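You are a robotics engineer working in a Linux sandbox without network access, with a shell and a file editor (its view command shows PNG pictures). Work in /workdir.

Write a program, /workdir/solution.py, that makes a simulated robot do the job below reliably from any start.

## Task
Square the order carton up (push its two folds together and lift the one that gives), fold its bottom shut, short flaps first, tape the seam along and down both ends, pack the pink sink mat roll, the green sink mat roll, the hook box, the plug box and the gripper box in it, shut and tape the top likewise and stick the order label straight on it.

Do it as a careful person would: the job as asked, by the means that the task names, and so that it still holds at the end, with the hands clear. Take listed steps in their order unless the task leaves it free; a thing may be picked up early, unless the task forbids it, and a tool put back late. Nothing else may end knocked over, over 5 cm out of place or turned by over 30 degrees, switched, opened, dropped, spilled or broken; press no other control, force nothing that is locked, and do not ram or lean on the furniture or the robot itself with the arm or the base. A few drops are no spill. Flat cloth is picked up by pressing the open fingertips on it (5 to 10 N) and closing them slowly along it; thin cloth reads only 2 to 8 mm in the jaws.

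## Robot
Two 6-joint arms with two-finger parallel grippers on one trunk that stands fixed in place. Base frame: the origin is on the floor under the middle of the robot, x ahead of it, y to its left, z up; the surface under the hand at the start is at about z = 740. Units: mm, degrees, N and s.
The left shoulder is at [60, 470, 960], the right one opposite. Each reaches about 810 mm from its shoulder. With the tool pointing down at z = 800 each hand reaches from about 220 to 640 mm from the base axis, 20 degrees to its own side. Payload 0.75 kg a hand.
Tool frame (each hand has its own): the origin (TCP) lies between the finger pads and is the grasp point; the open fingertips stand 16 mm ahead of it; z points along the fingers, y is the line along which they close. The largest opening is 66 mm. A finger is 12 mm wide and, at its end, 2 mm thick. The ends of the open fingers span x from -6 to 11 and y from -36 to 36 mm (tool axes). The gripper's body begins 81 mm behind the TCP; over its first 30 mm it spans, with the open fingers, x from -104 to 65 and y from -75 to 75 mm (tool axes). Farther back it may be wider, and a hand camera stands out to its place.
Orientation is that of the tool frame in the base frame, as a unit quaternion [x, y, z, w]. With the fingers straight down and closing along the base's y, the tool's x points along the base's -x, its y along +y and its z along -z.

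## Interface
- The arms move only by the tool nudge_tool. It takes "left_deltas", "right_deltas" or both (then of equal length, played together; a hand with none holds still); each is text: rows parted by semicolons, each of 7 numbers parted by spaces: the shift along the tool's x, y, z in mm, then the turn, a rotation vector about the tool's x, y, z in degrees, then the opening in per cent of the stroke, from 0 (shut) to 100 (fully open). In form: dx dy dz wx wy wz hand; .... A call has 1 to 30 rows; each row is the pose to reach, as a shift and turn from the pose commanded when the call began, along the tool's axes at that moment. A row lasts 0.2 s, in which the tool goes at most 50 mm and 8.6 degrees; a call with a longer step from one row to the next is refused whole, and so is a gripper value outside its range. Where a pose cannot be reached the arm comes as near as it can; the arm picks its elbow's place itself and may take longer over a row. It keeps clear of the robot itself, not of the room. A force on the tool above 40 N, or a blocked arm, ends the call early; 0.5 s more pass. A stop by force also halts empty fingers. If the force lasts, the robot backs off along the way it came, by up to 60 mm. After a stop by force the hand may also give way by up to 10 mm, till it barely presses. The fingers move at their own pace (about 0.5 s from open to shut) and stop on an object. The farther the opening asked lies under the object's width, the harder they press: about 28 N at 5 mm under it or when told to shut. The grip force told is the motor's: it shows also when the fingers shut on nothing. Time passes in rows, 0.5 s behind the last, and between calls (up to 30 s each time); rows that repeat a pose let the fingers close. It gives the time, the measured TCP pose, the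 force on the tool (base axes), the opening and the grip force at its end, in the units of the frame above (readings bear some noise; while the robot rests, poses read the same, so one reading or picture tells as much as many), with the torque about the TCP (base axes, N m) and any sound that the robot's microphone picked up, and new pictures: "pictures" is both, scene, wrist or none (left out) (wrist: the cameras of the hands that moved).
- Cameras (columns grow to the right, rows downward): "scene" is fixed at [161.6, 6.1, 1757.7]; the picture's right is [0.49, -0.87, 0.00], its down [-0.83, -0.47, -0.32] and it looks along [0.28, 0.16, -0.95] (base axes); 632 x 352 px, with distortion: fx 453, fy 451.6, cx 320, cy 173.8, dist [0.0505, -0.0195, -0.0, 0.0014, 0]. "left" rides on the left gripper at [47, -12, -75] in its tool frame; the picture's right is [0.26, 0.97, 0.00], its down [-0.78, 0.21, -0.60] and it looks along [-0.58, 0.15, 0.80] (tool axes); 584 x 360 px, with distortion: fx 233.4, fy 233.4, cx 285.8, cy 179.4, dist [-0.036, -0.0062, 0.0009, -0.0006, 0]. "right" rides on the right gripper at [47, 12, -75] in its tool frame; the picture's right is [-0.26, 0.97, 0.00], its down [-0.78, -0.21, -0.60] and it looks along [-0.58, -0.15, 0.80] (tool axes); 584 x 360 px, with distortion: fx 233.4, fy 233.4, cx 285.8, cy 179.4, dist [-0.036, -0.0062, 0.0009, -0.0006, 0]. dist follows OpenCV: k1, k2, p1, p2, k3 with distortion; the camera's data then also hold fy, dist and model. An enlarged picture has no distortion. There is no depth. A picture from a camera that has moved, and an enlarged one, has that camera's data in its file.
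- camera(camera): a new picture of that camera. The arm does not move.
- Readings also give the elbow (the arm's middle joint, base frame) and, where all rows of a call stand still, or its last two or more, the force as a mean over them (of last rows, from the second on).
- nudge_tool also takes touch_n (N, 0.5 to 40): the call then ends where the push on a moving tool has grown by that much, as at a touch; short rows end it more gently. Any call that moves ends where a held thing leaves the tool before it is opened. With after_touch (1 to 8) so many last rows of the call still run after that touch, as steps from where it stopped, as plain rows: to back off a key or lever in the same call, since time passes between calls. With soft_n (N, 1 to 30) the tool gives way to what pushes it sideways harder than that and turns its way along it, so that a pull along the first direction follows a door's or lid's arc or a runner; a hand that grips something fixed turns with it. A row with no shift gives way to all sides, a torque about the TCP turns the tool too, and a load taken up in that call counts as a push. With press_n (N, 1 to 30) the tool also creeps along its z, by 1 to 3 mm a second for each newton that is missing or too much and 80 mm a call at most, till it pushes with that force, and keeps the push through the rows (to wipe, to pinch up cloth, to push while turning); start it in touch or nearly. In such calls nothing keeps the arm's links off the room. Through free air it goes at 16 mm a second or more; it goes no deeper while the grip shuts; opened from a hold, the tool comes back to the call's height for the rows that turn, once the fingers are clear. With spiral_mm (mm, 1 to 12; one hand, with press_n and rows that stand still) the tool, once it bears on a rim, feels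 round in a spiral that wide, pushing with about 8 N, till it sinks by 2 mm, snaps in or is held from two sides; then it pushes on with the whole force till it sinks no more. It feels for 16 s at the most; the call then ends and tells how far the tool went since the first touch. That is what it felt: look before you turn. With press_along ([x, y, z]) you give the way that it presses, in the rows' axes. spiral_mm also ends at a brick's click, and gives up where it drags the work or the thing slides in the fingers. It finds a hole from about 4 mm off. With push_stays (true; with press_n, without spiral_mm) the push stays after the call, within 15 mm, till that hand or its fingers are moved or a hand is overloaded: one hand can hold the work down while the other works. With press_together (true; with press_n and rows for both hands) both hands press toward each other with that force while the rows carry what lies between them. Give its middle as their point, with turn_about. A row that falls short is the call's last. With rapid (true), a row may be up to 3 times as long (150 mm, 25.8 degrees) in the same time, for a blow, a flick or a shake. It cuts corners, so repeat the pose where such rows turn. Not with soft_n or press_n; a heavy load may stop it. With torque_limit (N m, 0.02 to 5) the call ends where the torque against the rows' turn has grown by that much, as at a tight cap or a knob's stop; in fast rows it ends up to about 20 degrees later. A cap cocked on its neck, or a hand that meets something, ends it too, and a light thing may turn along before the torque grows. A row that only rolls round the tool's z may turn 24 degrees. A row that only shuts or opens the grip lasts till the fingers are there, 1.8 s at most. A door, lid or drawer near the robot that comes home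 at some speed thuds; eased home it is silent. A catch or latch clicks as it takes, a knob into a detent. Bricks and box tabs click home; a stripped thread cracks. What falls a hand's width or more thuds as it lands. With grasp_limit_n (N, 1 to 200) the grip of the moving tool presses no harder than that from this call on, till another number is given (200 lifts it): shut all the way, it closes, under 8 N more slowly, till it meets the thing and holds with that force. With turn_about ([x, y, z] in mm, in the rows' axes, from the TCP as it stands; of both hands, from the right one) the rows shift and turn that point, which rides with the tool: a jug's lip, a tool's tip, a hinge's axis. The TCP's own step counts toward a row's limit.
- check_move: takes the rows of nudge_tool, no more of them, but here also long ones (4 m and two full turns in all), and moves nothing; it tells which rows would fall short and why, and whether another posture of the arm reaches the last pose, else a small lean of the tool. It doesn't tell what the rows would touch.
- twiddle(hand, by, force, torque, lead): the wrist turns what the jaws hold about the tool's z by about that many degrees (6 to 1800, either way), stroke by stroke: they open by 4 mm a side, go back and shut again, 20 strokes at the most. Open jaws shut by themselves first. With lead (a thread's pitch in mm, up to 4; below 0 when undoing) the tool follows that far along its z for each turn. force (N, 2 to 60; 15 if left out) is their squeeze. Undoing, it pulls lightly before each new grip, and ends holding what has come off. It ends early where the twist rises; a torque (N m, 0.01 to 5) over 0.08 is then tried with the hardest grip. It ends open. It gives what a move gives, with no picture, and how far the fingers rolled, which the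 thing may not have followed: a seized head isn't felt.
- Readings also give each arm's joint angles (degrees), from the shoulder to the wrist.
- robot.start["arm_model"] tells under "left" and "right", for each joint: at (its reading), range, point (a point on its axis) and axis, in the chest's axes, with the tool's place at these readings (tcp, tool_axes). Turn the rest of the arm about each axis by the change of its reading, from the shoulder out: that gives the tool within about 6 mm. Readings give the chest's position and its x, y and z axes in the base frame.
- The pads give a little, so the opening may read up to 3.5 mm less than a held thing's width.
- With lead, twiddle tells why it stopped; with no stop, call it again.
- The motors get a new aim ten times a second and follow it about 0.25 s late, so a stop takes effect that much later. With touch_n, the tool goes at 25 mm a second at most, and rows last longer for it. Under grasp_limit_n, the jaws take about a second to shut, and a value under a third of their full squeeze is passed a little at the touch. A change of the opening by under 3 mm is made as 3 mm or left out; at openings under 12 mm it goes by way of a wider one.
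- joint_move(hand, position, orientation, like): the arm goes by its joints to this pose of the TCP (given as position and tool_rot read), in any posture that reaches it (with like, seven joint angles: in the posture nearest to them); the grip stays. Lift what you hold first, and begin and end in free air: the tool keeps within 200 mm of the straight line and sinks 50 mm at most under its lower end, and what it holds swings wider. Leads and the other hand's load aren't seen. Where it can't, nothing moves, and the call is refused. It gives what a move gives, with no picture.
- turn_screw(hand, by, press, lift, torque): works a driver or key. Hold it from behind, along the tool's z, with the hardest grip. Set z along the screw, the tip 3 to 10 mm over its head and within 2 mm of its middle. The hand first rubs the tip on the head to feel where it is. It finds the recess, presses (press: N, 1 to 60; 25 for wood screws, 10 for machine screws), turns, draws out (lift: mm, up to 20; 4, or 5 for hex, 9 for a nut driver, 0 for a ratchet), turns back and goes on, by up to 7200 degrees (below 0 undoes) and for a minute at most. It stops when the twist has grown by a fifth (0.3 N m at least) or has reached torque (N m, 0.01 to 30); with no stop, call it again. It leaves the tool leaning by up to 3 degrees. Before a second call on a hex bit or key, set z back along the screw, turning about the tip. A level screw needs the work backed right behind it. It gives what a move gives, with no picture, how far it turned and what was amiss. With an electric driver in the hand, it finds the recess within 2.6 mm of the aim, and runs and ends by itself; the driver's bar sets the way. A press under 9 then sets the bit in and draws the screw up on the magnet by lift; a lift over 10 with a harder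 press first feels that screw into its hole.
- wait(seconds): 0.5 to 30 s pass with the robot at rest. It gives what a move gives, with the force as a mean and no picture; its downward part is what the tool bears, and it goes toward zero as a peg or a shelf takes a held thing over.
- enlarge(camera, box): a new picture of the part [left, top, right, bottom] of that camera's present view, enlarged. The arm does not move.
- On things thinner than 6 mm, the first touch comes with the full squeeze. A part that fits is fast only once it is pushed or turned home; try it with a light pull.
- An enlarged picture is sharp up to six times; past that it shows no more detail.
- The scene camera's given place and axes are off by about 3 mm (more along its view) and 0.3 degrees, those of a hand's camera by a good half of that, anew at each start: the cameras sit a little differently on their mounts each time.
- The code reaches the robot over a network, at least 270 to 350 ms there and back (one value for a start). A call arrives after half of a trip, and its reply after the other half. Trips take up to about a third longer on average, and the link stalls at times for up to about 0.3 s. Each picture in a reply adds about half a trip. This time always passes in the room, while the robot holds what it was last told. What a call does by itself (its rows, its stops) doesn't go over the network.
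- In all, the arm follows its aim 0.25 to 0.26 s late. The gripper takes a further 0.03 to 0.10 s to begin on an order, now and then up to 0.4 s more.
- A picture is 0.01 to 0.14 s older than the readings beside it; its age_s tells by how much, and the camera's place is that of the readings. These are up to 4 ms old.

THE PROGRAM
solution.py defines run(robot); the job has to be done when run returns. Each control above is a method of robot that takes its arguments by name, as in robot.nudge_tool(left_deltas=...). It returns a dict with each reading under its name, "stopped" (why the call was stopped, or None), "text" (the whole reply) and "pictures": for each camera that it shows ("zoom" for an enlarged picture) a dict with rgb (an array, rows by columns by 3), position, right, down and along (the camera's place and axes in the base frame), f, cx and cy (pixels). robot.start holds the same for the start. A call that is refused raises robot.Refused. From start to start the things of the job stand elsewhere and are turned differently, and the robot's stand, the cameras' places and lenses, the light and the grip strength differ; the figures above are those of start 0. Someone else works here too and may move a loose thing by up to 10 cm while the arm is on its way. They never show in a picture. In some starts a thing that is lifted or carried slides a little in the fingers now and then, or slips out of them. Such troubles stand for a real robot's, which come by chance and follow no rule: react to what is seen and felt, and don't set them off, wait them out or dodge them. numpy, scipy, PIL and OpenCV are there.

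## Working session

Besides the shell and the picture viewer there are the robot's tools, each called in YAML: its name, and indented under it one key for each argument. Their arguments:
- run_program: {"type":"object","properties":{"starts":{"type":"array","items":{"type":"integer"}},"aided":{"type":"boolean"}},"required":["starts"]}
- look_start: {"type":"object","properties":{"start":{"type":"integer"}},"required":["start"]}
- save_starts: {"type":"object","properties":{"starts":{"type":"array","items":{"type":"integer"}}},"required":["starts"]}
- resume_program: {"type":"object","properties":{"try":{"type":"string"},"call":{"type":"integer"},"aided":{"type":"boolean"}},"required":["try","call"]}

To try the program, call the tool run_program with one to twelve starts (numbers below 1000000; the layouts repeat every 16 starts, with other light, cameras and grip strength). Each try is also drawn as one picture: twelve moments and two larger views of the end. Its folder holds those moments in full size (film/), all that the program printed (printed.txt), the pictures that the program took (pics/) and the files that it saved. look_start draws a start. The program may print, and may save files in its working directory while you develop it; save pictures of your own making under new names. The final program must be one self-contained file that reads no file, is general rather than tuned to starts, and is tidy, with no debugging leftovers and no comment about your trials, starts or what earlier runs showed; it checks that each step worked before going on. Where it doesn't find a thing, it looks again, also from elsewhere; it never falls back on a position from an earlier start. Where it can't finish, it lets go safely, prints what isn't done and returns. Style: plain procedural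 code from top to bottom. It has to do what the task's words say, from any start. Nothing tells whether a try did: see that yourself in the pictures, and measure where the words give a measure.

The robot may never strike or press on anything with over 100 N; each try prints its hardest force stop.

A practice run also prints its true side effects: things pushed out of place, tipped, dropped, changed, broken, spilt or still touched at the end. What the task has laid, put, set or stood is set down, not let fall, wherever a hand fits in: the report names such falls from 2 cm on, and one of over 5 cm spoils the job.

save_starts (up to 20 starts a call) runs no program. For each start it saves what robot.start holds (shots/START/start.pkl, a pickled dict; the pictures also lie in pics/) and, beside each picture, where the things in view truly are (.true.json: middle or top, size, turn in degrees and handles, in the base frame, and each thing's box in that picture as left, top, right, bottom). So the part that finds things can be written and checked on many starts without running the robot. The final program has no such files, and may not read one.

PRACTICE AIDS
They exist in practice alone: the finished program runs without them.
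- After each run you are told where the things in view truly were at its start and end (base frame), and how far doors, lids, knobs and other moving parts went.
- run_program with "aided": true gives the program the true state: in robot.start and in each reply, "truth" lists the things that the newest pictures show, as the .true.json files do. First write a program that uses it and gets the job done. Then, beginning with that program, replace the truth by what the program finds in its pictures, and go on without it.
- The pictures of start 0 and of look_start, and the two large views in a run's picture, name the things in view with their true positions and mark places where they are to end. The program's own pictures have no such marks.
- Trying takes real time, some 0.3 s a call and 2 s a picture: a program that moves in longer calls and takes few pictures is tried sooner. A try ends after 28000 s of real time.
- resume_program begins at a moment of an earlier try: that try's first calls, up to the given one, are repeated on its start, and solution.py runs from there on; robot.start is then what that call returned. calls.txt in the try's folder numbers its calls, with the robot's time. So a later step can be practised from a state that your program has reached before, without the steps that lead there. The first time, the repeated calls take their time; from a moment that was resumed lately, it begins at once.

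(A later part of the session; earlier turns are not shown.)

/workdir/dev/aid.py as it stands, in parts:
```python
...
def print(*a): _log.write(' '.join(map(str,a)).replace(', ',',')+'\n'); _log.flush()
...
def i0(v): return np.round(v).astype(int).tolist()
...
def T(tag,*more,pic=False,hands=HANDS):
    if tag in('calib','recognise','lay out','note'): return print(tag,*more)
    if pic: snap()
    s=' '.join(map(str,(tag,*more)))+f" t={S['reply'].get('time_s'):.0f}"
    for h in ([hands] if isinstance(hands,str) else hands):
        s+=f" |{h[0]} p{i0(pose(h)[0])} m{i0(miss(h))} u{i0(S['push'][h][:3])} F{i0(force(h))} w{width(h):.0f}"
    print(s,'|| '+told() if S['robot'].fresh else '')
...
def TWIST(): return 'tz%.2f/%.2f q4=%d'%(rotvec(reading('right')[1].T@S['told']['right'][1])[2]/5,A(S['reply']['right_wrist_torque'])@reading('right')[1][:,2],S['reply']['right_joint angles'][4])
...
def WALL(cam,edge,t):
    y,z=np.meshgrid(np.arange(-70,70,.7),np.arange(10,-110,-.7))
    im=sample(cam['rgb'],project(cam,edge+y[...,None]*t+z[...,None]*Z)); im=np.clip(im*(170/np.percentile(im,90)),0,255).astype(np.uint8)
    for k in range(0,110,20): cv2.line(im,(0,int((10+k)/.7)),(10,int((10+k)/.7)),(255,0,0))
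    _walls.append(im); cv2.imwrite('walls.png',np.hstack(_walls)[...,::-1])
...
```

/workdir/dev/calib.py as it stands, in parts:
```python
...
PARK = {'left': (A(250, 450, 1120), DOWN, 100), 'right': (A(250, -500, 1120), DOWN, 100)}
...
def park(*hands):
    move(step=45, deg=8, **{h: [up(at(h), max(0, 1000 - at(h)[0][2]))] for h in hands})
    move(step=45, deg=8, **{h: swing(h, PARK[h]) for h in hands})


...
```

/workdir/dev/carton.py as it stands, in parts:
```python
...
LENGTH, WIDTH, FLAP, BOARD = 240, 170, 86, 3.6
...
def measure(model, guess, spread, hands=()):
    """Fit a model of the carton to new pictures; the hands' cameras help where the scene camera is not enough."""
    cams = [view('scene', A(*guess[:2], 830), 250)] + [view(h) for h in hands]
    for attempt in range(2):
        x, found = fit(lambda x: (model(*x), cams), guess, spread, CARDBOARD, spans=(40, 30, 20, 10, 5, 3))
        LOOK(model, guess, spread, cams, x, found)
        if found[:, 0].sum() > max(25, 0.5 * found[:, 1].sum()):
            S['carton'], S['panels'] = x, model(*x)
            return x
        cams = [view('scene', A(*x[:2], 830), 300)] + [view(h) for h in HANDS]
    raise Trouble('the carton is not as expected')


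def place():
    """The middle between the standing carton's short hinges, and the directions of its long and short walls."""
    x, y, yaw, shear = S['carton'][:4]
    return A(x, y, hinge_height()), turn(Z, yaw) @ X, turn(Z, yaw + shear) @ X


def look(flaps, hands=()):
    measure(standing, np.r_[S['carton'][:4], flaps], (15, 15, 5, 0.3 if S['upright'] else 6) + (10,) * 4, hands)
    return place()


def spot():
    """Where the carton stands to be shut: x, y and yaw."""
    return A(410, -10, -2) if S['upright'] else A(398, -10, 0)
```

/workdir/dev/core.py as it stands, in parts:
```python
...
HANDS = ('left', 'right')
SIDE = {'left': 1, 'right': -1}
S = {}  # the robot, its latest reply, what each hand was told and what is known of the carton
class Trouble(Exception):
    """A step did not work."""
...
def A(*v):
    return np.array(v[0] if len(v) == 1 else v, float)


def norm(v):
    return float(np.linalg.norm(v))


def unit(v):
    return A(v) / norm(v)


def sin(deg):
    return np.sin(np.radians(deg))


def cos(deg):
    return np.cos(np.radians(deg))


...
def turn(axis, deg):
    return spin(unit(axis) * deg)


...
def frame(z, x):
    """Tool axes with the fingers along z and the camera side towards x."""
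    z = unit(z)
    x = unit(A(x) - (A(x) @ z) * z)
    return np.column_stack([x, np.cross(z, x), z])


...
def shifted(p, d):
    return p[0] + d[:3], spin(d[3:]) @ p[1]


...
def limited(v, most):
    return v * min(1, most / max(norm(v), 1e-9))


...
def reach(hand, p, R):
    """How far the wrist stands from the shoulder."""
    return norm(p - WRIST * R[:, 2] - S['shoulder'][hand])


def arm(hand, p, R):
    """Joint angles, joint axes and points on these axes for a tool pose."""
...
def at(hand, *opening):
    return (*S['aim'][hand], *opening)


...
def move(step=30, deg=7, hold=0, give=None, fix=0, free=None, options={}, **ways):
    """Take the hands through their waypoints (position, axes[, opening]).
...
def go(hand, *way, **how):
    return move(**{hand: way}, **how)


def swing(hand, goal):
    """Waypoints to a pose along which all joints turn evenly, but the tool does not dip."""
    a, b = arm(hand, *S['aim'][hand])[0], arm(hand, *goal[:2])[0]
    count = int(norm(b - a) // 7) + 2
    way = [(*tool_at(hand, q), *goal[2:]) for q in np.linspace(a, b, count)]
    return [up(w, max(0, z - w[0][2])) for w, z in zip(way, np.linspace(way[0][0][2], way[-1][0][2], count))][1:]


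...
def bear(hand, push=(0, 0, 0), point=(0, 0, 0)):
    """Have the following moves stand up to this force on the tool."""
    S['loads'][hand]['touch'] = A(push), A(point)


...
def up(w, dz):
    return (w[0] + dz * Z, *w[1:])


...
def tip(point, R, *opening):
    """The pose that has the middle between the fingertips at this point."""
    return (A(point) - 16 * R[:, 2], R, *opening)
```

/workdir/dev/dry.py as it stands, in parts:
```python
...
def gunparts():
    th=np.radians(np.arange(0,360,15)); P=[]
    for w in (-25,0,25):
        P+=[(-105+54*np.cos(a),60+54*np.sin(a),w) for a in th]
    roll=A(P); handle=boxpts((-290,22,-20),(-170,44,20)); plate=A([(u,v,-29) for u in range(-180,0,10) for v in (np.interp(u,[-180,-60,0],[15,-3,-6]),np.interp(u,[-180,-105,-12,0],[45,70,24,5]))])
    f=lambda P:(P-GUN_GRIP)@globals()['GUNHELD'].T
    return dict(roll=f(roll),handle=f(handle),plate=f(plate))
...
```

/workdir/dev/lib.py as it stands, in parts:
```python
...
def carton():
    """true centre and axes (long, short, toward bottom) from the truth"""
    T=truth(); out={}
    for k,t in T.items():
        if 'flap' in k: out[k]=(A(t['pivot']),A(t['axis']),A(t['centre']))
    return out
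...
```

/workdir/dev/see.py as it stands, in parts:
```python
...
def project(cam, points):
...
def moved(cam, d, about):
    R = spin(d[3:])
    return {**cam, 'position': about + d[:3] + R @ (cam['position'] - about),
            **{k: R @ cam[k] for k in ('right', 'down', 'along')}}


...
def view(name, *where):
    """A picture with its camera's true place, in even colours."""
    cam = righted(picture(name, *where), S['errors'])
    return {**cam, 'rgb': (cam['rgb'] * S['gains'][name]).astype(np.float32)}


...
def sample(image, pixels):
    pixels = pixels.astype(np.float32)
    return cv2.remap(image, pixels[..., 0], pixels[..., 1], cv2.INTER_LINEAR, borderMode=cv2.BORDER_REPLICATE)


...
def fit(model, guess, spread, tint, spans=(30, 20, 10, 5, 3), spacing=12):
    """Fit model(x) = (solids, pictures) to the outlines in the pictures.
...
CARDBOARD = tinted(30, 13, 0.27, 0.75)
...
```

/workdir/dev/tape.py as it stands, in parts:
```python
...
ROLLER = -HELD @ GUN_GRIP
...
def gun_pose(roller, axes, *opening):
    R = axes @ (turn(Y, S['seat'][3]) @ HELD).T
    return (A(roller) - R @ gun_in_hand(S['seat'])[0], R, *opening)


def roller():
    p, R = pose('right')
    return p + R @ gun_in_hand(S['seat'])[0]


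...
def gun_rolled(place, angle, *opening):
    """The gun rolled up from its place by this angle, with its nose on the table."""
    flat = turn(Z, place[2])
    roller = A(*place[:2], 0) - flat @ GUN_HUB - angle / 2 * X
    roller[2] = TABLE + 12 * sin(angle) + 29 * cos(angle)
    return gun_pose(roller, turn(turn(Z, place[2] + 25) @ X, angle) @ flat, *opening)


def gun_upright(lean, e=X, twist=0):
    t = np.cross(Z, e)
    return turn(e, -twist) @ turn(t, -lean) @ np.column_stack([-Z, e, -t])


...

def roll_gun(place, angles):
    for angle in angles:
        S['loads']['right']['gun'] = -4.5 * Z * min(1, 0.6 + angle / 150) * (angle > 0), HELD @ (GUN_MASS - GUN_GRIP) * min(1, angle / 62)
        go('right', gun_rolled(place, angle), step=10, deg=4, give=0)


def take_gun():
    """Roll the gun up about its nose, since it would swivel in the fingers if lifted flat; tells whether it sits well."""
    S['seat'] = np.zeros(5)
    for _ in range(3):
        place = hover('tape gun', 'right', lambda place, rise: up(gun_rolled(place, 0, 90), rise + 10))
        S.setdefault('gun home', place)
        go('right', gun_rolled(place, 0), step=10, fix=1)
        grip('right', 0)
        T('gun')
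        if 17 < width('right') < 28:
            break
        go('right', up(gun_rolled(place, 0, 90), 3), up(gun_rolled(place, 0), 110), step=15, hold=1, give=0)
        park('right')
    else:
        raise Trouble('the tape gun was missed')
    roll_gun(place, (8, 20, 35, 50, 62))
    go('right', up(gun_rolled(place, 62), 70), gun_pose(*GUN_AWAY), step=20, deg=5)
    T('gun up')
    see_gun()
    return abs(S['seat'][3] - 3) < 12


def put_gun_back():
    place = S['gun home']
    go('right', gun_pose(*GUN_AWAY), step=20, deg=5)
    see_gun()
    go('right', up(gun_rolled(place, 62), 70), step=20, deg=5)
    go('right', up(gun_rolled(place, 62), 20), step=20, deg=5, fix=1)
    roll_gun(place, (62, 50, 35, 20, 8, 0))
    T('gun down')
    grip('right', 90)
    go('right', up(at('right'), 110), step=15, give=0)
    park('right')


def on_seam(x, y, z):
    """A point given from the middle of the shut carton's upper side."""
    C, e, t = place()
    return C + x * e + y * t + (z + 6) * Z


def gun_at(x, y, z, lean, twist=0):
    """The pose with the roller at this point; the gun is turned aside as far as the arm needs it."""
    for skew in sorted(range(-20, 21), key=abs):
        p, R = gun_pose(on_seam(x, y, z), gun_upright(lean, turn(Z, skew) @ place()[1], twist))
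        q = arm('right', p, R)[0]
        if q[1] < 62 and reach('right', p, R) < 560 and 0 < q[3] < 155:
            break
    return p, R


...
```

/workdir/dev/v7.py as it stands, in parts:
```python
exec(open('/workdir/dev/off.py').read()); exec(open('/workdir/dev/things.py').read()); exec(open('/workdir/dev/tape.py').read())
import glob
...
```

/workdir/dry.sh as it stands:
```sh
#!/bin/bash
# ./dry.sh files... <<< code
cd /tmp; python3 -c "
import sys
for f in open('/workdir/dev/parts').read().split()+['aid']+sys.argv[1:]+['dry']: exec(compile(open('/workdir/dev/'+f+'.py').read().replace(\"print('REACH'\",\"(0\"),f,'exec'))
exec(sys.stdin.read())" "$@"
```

```bash
cd /workdir; cp dev/tape.py dev/tape_near.py; python3 - <<'E'
s=open('dev/tape.py').read()
old=s[s.index("def gun_upright"):s.index("def roll_gun")]
s=s.replace(old,'''def gun_upright(lean, e=X):
    t = np.cross(Z, e)
    return turn(t, -lean) @ np.column_stack([-Z, e, -t])


GUN_AWAY = A(480, -260, 920), gun_upright(10)
GUN_ROLL = (8, 20, 35, 50, 66, 82)


''')
s=s.replace("roll_gun(place, (8, 20, 35, 50, 62))","roll_gun(place, GUN_ROLL)").replace("gun_rolled(place, 62)","gun_rolled(place, GUN_ROLL[-1])")
s=s.replace("roll_gun(place, (62, 50, 35, 20, 8, 0))","roll_gun(place, (*GUN_ROLL[::-1], 0))")
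s=s[:s.index("def gun_at")]+'''def gun_at(x, y, z, lean):
    """The pose with the roller at this point; the gun is turned aside as far as the arm needs it."""
    for skew in sorted(range(-20, 21), key=abs):
        p, R = gun_pose(on_seam(x, y, z), gun_upright(lean, turn(Z, skew) @ place()[1]))
        if arm('right', p, R)[0][1] < 62 and reach('right', p, R) < 560:
            break
    return p, R


def roll(x, y, z, lean, press=(0, 0, 0), step=6):
    """Take the roller to a point, pressing so that this force comes back; what it is off by shifts the next aim."""
    bear('right', press, ROLLER)
    p, R = gun_at(x, y, z, lean)
    go('right', (p + S['shift'], R), step=step, deg=4, give=0)
    error = on_seam(x, y, z) - roller()
    S['shift'] = limited(S['shift'] + error, 20)
    if norm(press):
        facing = unit(press)
        S['shift'] += (np.clip(-error[2], -8, 8) * facing[2] - S['shift'] @ facing) * facing
    T('roll', x, z, round(norm(press)), i0(-error @ turn(Z, S['carton'][2])), i0(S['shift']), TWIST(), *RL(), hands='right')
    return norm(error)


def rips():
    """How often tape was heard to come off the roll since last asked."""
    count = S['heard'].count('rip')
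    S['heard'].clear()
    return count


def tape_wall(z):
    """Push the roller against the far wall, deeper and deeper till tape is heard to come off."""
    for depth in (12, 19, 26, 26):
        roll(147, 0, z, 7, step=10)
        see_gun()
        for x in (145, 141):
            roll(x, 0, z, 7)
        roll(136 - depth, 0, z, 7, 3.5 * place()[1], step=30)
        if rips():
            return


def tape_seam(stops):
    """Roll along the seam from stop to stop; go over a stretch again where no tape came off."""
    for start, x in zip(stops, stops[1:]):
        for y in (0, 0, 7, -7):
            rips()
            if roll(x, y, 14, 2, press=6.5 * Z, step=8) < 22 and rips():
                break
            roll(x, y, 28, 2)
            roll(start, y, 26, 2)
            see_gun()
            roll(start, y, 22, 2)
            roll(start, y, 14, 2, press=6.5 * Z)
        else:
            raise Trouble('the tape does not take on the seam')


def press_down(flat, newtons):
    """Hold the carton down with the left hand's fingertips."""
    go('left', up(flat, 30), step=15, fix=1)
    go('left', up(flat, 4), step=10, give=0)
    bear('left', newtons * Z, 16 * Z)
    go('left', flat, step=10, give=0)


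def tape_half():
    """Roll the tape up the far wall and along the seam past its middle, and tear it off."""
    _, e, _ = place()
    S['shift'] = np.zeros(3)
    go('right', gun_at(152, -160, 30, 16), gun_at(152, 0, 30, 16), step=20, fix=1)
    see_gun()
    go('right', gun_at(154, 0, 0, 12), step=12)
    rips()
    tape_wall(-50)
    for z in (-30, -11):
        roll(124, 0, z, 7, press=3.5 * e)
        if not rips():
            tape_wall(z)
    for x, z in ((145, -11), (141, 10), (128, 23)):
        roll(x, 0, z, 5)
    see_gun()
    for x, z in ((114, 23), (105, 21)):
        roll(x, 0, z, 2)
    roll(104, 0, 14, 2, press=7 * Z)
    tape_seam((104, 72))
    bear('left')
    go('left', up(at('left'), 5), step=5, give=0)
    go('left', shifted(at('left'), A(-10, 10, 30, 0, 0, 0)), step=15)
    press_down(tip(on_seam(10, 64, 0), turn(e, -45) @ frame(-Z, -e), 0), 10)
    T('hold')
    tape_seam((72, 38, 5, -28))
    for x, y, z in ((-32, 0, 45), (-45, -15, 130)):
        roll(x, y, z, 8, step=10)
    bear('left')
    go('left', up(at('left'), 60), step=15, give=0)
    park('left')


def tape_shows(cam, points):
    """Whether each row of points across the seam is redder in its middle than at its ends, or glares there."""
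    colours = sample(cam['rgb'], project(cam, A(points)))
    board = np.median(np.hstack([colours[:, :5], colours[:, -5:]]), 1)
    more = (np.median(colours[:, 5:-5], 1) - board) / board[:, :1]
    print('  tape', i0(100 * (more[:, 0] - more[:, 1])), i0(100 * more.min(1)))
    return ((more[:, 0] - more[:, 1] > 0.04) | (more.min(1) > 0.08)).all()


def taped():
    """Whether tape shows on the seam's near half, and whether on its far half and well down the far wall."""
    across = np.r_[-44:-31:3, -15:16:3, 32:45:3]
    _, e, t = look([90] * 4)
    cam = view('scene', on_seam(0, 0, 0), 150)
    near, far = (tape_shows(cam, [[on_seam(end * x, y, 0) for y in across] for x in range(10, 111, 20)]) for end in (-1, 1))
    stand = on_seam(207, 76, 33), turn(Z, S['carton'][2]) @ frame(A(0.54, -0.56, -0.63), A(0.84, 0.4, 0.37)), 100
    go('left', *swing('left', up(stand, 70)), stand, step=40, hold=1)
    cam = view('left')
    go('left', up(stand, 70))
    error, _ = fit(lambda x: (S['panels'], [moved(cam, x, cam['position'])]), np.zeros(6), (3, 3, 3, 1, 1, 1), CARDBOARD,
                   spans=(20, 10, 5, 3), spacing=6)
    cam = moved(cam, error, cam['position'])
    WALL(cam, on_seam(LENGTH / 2 + BOARD, 0, 0), t)
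    park('left')
    return near, tape_shows(cam, [[on_seam(LENGTH / 2 + BOARD, y, -z) for y in across] for z in (12, 30, 50)]) and far


def turn_round():
    """Take two opposite corners of the shut carton between the open fingers and turn it end for end, in two strokes."""
    def cage(corner, angle, off=0, high=0):
        M = turn(Z, angle + yaw * max(0, 1 - angle / 90))
        centre = start + (A(*spot()[:2], start[2]) - start) * min(1, angle / 90) + 28 * sin(angle) * X
        out = {}
        for h, side in SIDE.items():
            outward, way = side * M @ unit(A(1, corner, 0)), unit(A(0.25, -0.35 * side, -0.9))
            point = centre + side * M @ A(LENGTH / 2 + BOARD, corner * (WIDTH / 2 + BOARD), 0) + (off - 9) * outward
            out[h] = tip(point + 33 * way + high * Z, frame(way, -outward), 100)
        return out

    def carry(*cages, **how):
        move(**{h: [c[h] for c in cages] for h in HANDS}, **how)

    start, yaw = on_seam(0, 0, 0), S['carton'][2]
    for corner, first in ((1, 0), (-1, 90)):
        move(step=45, **{h: swing(h, w) for h, w in cage(corner, first, 35, 85).items()})
        carry(cage(corner, first, 35), step=20, fix=1)
        carry(cage(corner, first), step=8, give=0)
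        T('caged', pic=True)
        carry(*[cage(corner, first + more) for more in range(8, 97, 8)], cage(corner, first + 92), step=10, deg=4, give=0)
        T('spun', pic=True)
        carry(cage(corner, first + 92, 35), cage(corner, first + 92, 35, 85), step=15, give=0)
    park(*HANDS)
    S['carton'][:3] = spot()


def tape():
    """Tape the seam and both ends in two overlapping strips; the left hand is holding the flaps down."""
    for _ in range(5):
        for _ in range(2):
            if take_gun():
                break
            put_gun_back()
        else:
            take_gun()
        tape_half()
        put_gun_back()
        near, far = taped()
        if near and far:
            return
        if far:
            turn_round()
        _, e, _ = look([90] * 4)
        flat = tip(on_seam(15, 0, 0), frame(sin(30) * e - cos(30) * Z, -e), 100)
        go('left', *swing('left', up(flat, 80)), step=45)
        press_down(flat, 15)
    raise Trouble('the tape does not cover the seam and both ends')
'''
open('dev/tape.py','w').write(s)
s=open('dev/carton.py').read()
s=s.replace("""    for attempt in range(2):
        x, found""","""    for least in (0.5, 0.35):
        x, found""").replace("max(25, 0.5 * found[:, 1].sum())","max(25, least * found[:, 1].sum())")
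open('dev/carton.py','w').write(s)
E
cat > /tmp/d4.py <<'E'
S['upright']=UP; S['carton']=A(405 if UP else 400,-12,YAW,90); C,e,t=place()
dry(tip(C + 15 * e + 6 * Z, frame(sin(30) * e - cos(30) * Z, -e), 100),PARK['right'],ang=[90]*4,C=C,more={k:STUFF[k] for k in ('feeder',)}); DRY['lim']=8
DRY['things']['tape gun']=GP
def see_gun(): pass
def RL(): return ''
def rips(): return 1
S['heard']=[]
def width(h): return 22
take_gun(); CARRIED['right']=gunparts(); tape_half(); put_gun_back(); CARRIED.clear(); DRY['ang']=None; DRY['more']=STUFF; DRY['lim']=20; turn_round()
E
(echo "UP=False; YAW=-5; GP=A(540,-398,-17)"; cat /tmp/d4.py) | ./dry.sh | cut -c1-110 | grep -v "^roll:.*\]$\|^park"; (echo "UP=True; YAW=-5; GP=A(480,-345,10)"; cat /tmp/d4.py) | ./dry.sh | cut -c1-110 | grep -E '=|!!|SH|carry|turn_r' | grep -v "plate-"
```

```text
hover:107 r:442[5,101,24]
hover:107 r:437[5,68,23]
take_gun:87 r:426[5,59,22] r.f-table=1
take_gun:88 r:424[5,52,22] r.f-table=1
roll_gun:78 r:422[14,55,17]
roll_gun:78 r:420[25,62,7]
roll_gun:78 r:424[36,73,13]
roll_gun:78 r:434[43,86,22]
roll_gun:78 r:450[48,99,29]
roll_gun:78 r:470[52,113,33]
take_gun:97 r:467[99,118,53]
tape_half:192 r:555[106,90,60]
tape_half:194 r:558[107,61,61]
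roll:135 r:536[113,63,55] r.plate-leftF=-1 r.plate-farW=1 r.plate-farF=3
roll:135 r:539[112,63,58] r.plate-farF=-2 r.plate-leftF=-1 r.plate-farW=1
roll:135 r:543[111,62,61] r.plate-farF=-2 r.plate-leftF=-2 r.plate-farW=1
roll:135 r:559[110,61,66] r.plate-leftF=3 r.plate-farF=3 r.plate-farW=4
tape_half:209 l:558[27,69,64]
tape_half:210 l:557[27,71,64]
press_down:182 l:542[48,65,60]
press_down:183 l:477[50,54,6]
press_down:185 l:471[51,51,3]
tape_half:217 l:490[49,58,12]
put_gun_back:105 r:461[110,93,63]
put_gun_back:107 r:463[97,118,48]
put_gun_back:108 r:467[54,116,31]
roll_gun:78 r:470[53,114,33]
roll_gun:78 r:465[51,110,32]
roll_gun:78 r:446[47,96,27]
roll_gun:78 r:432[41,82,20] r.plate-table=6
roll_gun:78 r:423[33,70,10] r.plate-table=4
roll_gun:78 r:421[22,59,12] r.plate-table=2
roll_gun:78 r:424[10,54,22] r.plate-table=0 r.f-table=1 r.roll-table=4
put_gun_back:111 r:424[5,52,22] r.plate-table=0 r.f-table=1 r.roll-table=4
put_gun_back:112 r:437[5,69,23]
turn_round:265 l:592[8,103,75]!! r:408[6,102,151]
carry:261 l:586[9,71,75] r:389[8,45,151]
carry:261 l:565[9,58,76] r:388[8,34,152]
carry:261 l:553[10,55,170]!! r:522[12,50,170]!!
carry:261 l:410[2,49,170]!! r:549[13,65,70]
turn_round:265 l:553[10,65,166]!! r:547[11,65,170]!!
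carry:261 l:546[12,62,74] r:388[4,45,170]!!
carry:261 l:523[12,51,76] r:390[4,34,170]!!
carry:261 l:519[10,49,170]!! r:544[12,54,170]!!
carry:261 l:409[8,49,154] r:570[11,69,71]
take_gun:87 r:383[1,55,3] r.f-table=1
take_gun:88 r:381[1,47,3] r.f-table=1
roll_gun:78 r:507[39,123,36] SH66
take_gun:97 r:505[99,123,53] SH64
turn_round:265 l:570[9,102,72] r:414[3,105,154]
carry:261 l:567[11,57,72] r:355[14,29,149]
carry:261 l:555[10,47,74] r:370[13,19,149]
carry:261 l:543[14,44,170]!! r:517[17,40,170]!!
carry:261 l:381[4,33,170]!! r:531[16,53,67]
turn_round:265 l:535[12,53,168]!! r:529[13,52,170]!!
carry:261 l:534[14,53,71] r:365[9,32,170]!!
carry:261 l:518[14,41,72] r:378[9,20,170]!!
carry:261 l:507[14,38,170]!! r:539[17,44,170]!!
carry:261 l:377[12,34,154] r:553[13,56,71]
```

```bash
cd /workdir; ls dev; cat dev/parts; wc -l dev/*.py | tail -30; cat c.sh; cat t.sh; cat sum.sh; cat dry.sh
```

```text
aid.py
base0.py
cal1.py
cal2.py
cal3.py
cal4.py
cal5.py
calib.py
carton.py
close.py
core.py
design.py
dry.py
e1.py
e10.py
e11.py
e12.py
e13.py
e14.py
e15.py
e16.py
e17.py
e18.py
e19.py
e2.py
e20.py
e21.py
e22.py
e23.py
e24.py
e25.py
e26.py
e27.py
e28.py
e29.py
e3.py
e30.py
e31.py
e32.py
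e33.py
e34.py
e35.py
e36.py
e37.py
e38.py
e39.py
e4.py
e40.py
e41.py
e42.py
e43.py
e44.py
e45.py
e5.py
e6.py
e7.py
e8.py
e9.py
f1.py
fit1.py
fit2.py
fit3.py
flap.py
full.py
gun.py
kin.py
label.py
lib.py
main.py
model.py
off.py
open_up.py
ortho.py
pack.py
parts
pnp.py
see.py
shut.py
tape.py
tape_near.py
tape_old.py
things.py
v1.py
v2.py
v3.py
v4.py
v5.py
v6.py
v7.py
walls.py
core see carton calib things open_up close tape pack label main
    43 dev/fit2.py
    20 dev/fit3.py
    10 dev/flap.py
     3 dev/full.py
    27 dev/gun.py
    16 dev/kin.py
    99 dev/label.py
   202 dev/lib.py
    37 dev/main.py
    57 dev/model.py
    32 dev/off.py
   207 dev/open_up.py
    25 dev/ortho.py
   150 dev/pack.py
    20 dev/pnp.py
   196 dev/see.py
    52 dev/shut.py
   296 dev/tape.py
   269 dev/tape_near.py
   199 dev/tape_old.py
    96 dev/things.py
     7 dev/v1.py
    11 dev/v2.py
     6 dev/v3.py
    13 dev/v4.py
    23 dev/v5.py
    21 dev/v6.py
    11 dev/v7.py
    15 dev/walls.py
  3830 total
#!/bin/bash
cd /workdir; cat $(for f in $(cat dev/parts) aid $1; do echo dev/$f.py; done) > solution.py
if [ -n "$2" ]; then python3 - $2 $3 >> solution.py <<'P'
import sys,glob,pickle,base64,zlib
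D=glob.glob(f'runs/{sys.argv[1]}*')[0]
f=glob.glob(f'{D}/**/ck_{sys.argv[2]}.pkl',recursive=True)[0]
b=open(f,'rb').read(); t=pickle.loads(b)['time']
c=min((abs(float(l.split()[1])-t),int(l.split()[0])) for l in open(D+'/calls.txt') if 'wait' in l)
print('CK=%r'%base64.b64encode(zlib.compress(b)).decode())
print(D,'call',c[1],file=sys.stderr)
P
fi
#!/bin/bash
cd /workdir; D=${1:-$(ls -d runs/* | sort | tail -1)}; sed 's/||.*//; s/|r p.*F/F/; s/ tz[^/]*\// /; s/ low.* n / /' $D/log.txt | grep -v '^left\|^peek\|^recog'| tr '\n' '~' | sed 's/   >> heard: \([a-z,]*\)~/\1 /g' | tr '~' '\n' | cut -c1-130
#!/bin/bash
# short report of the newest n runs
cd /workdir; for D in $(ls -d runs/* | sort | tail -n ${1:-1}); do echo "== $D"; grep -E "${G:-Stopped|ALL DONE|STOP|note (walls|stuck)|Trace}" $D/log.txt | cut -c1-${W:-170}; done
#!/bin/bash
# ./dry.sh files... <<< code
cd /tmp; python3 -c "
import sys
for f in open('/workdir/dev/parts').read().split()+['aid']+sys.argv[1:]+['dry']: exec(compile(open('/workdir/dev/'+f+'.py').read().replace(\"print('REACH'\",\"(0\"),f,'exec'))
exec(sys.stdin.read())" "$@"
```

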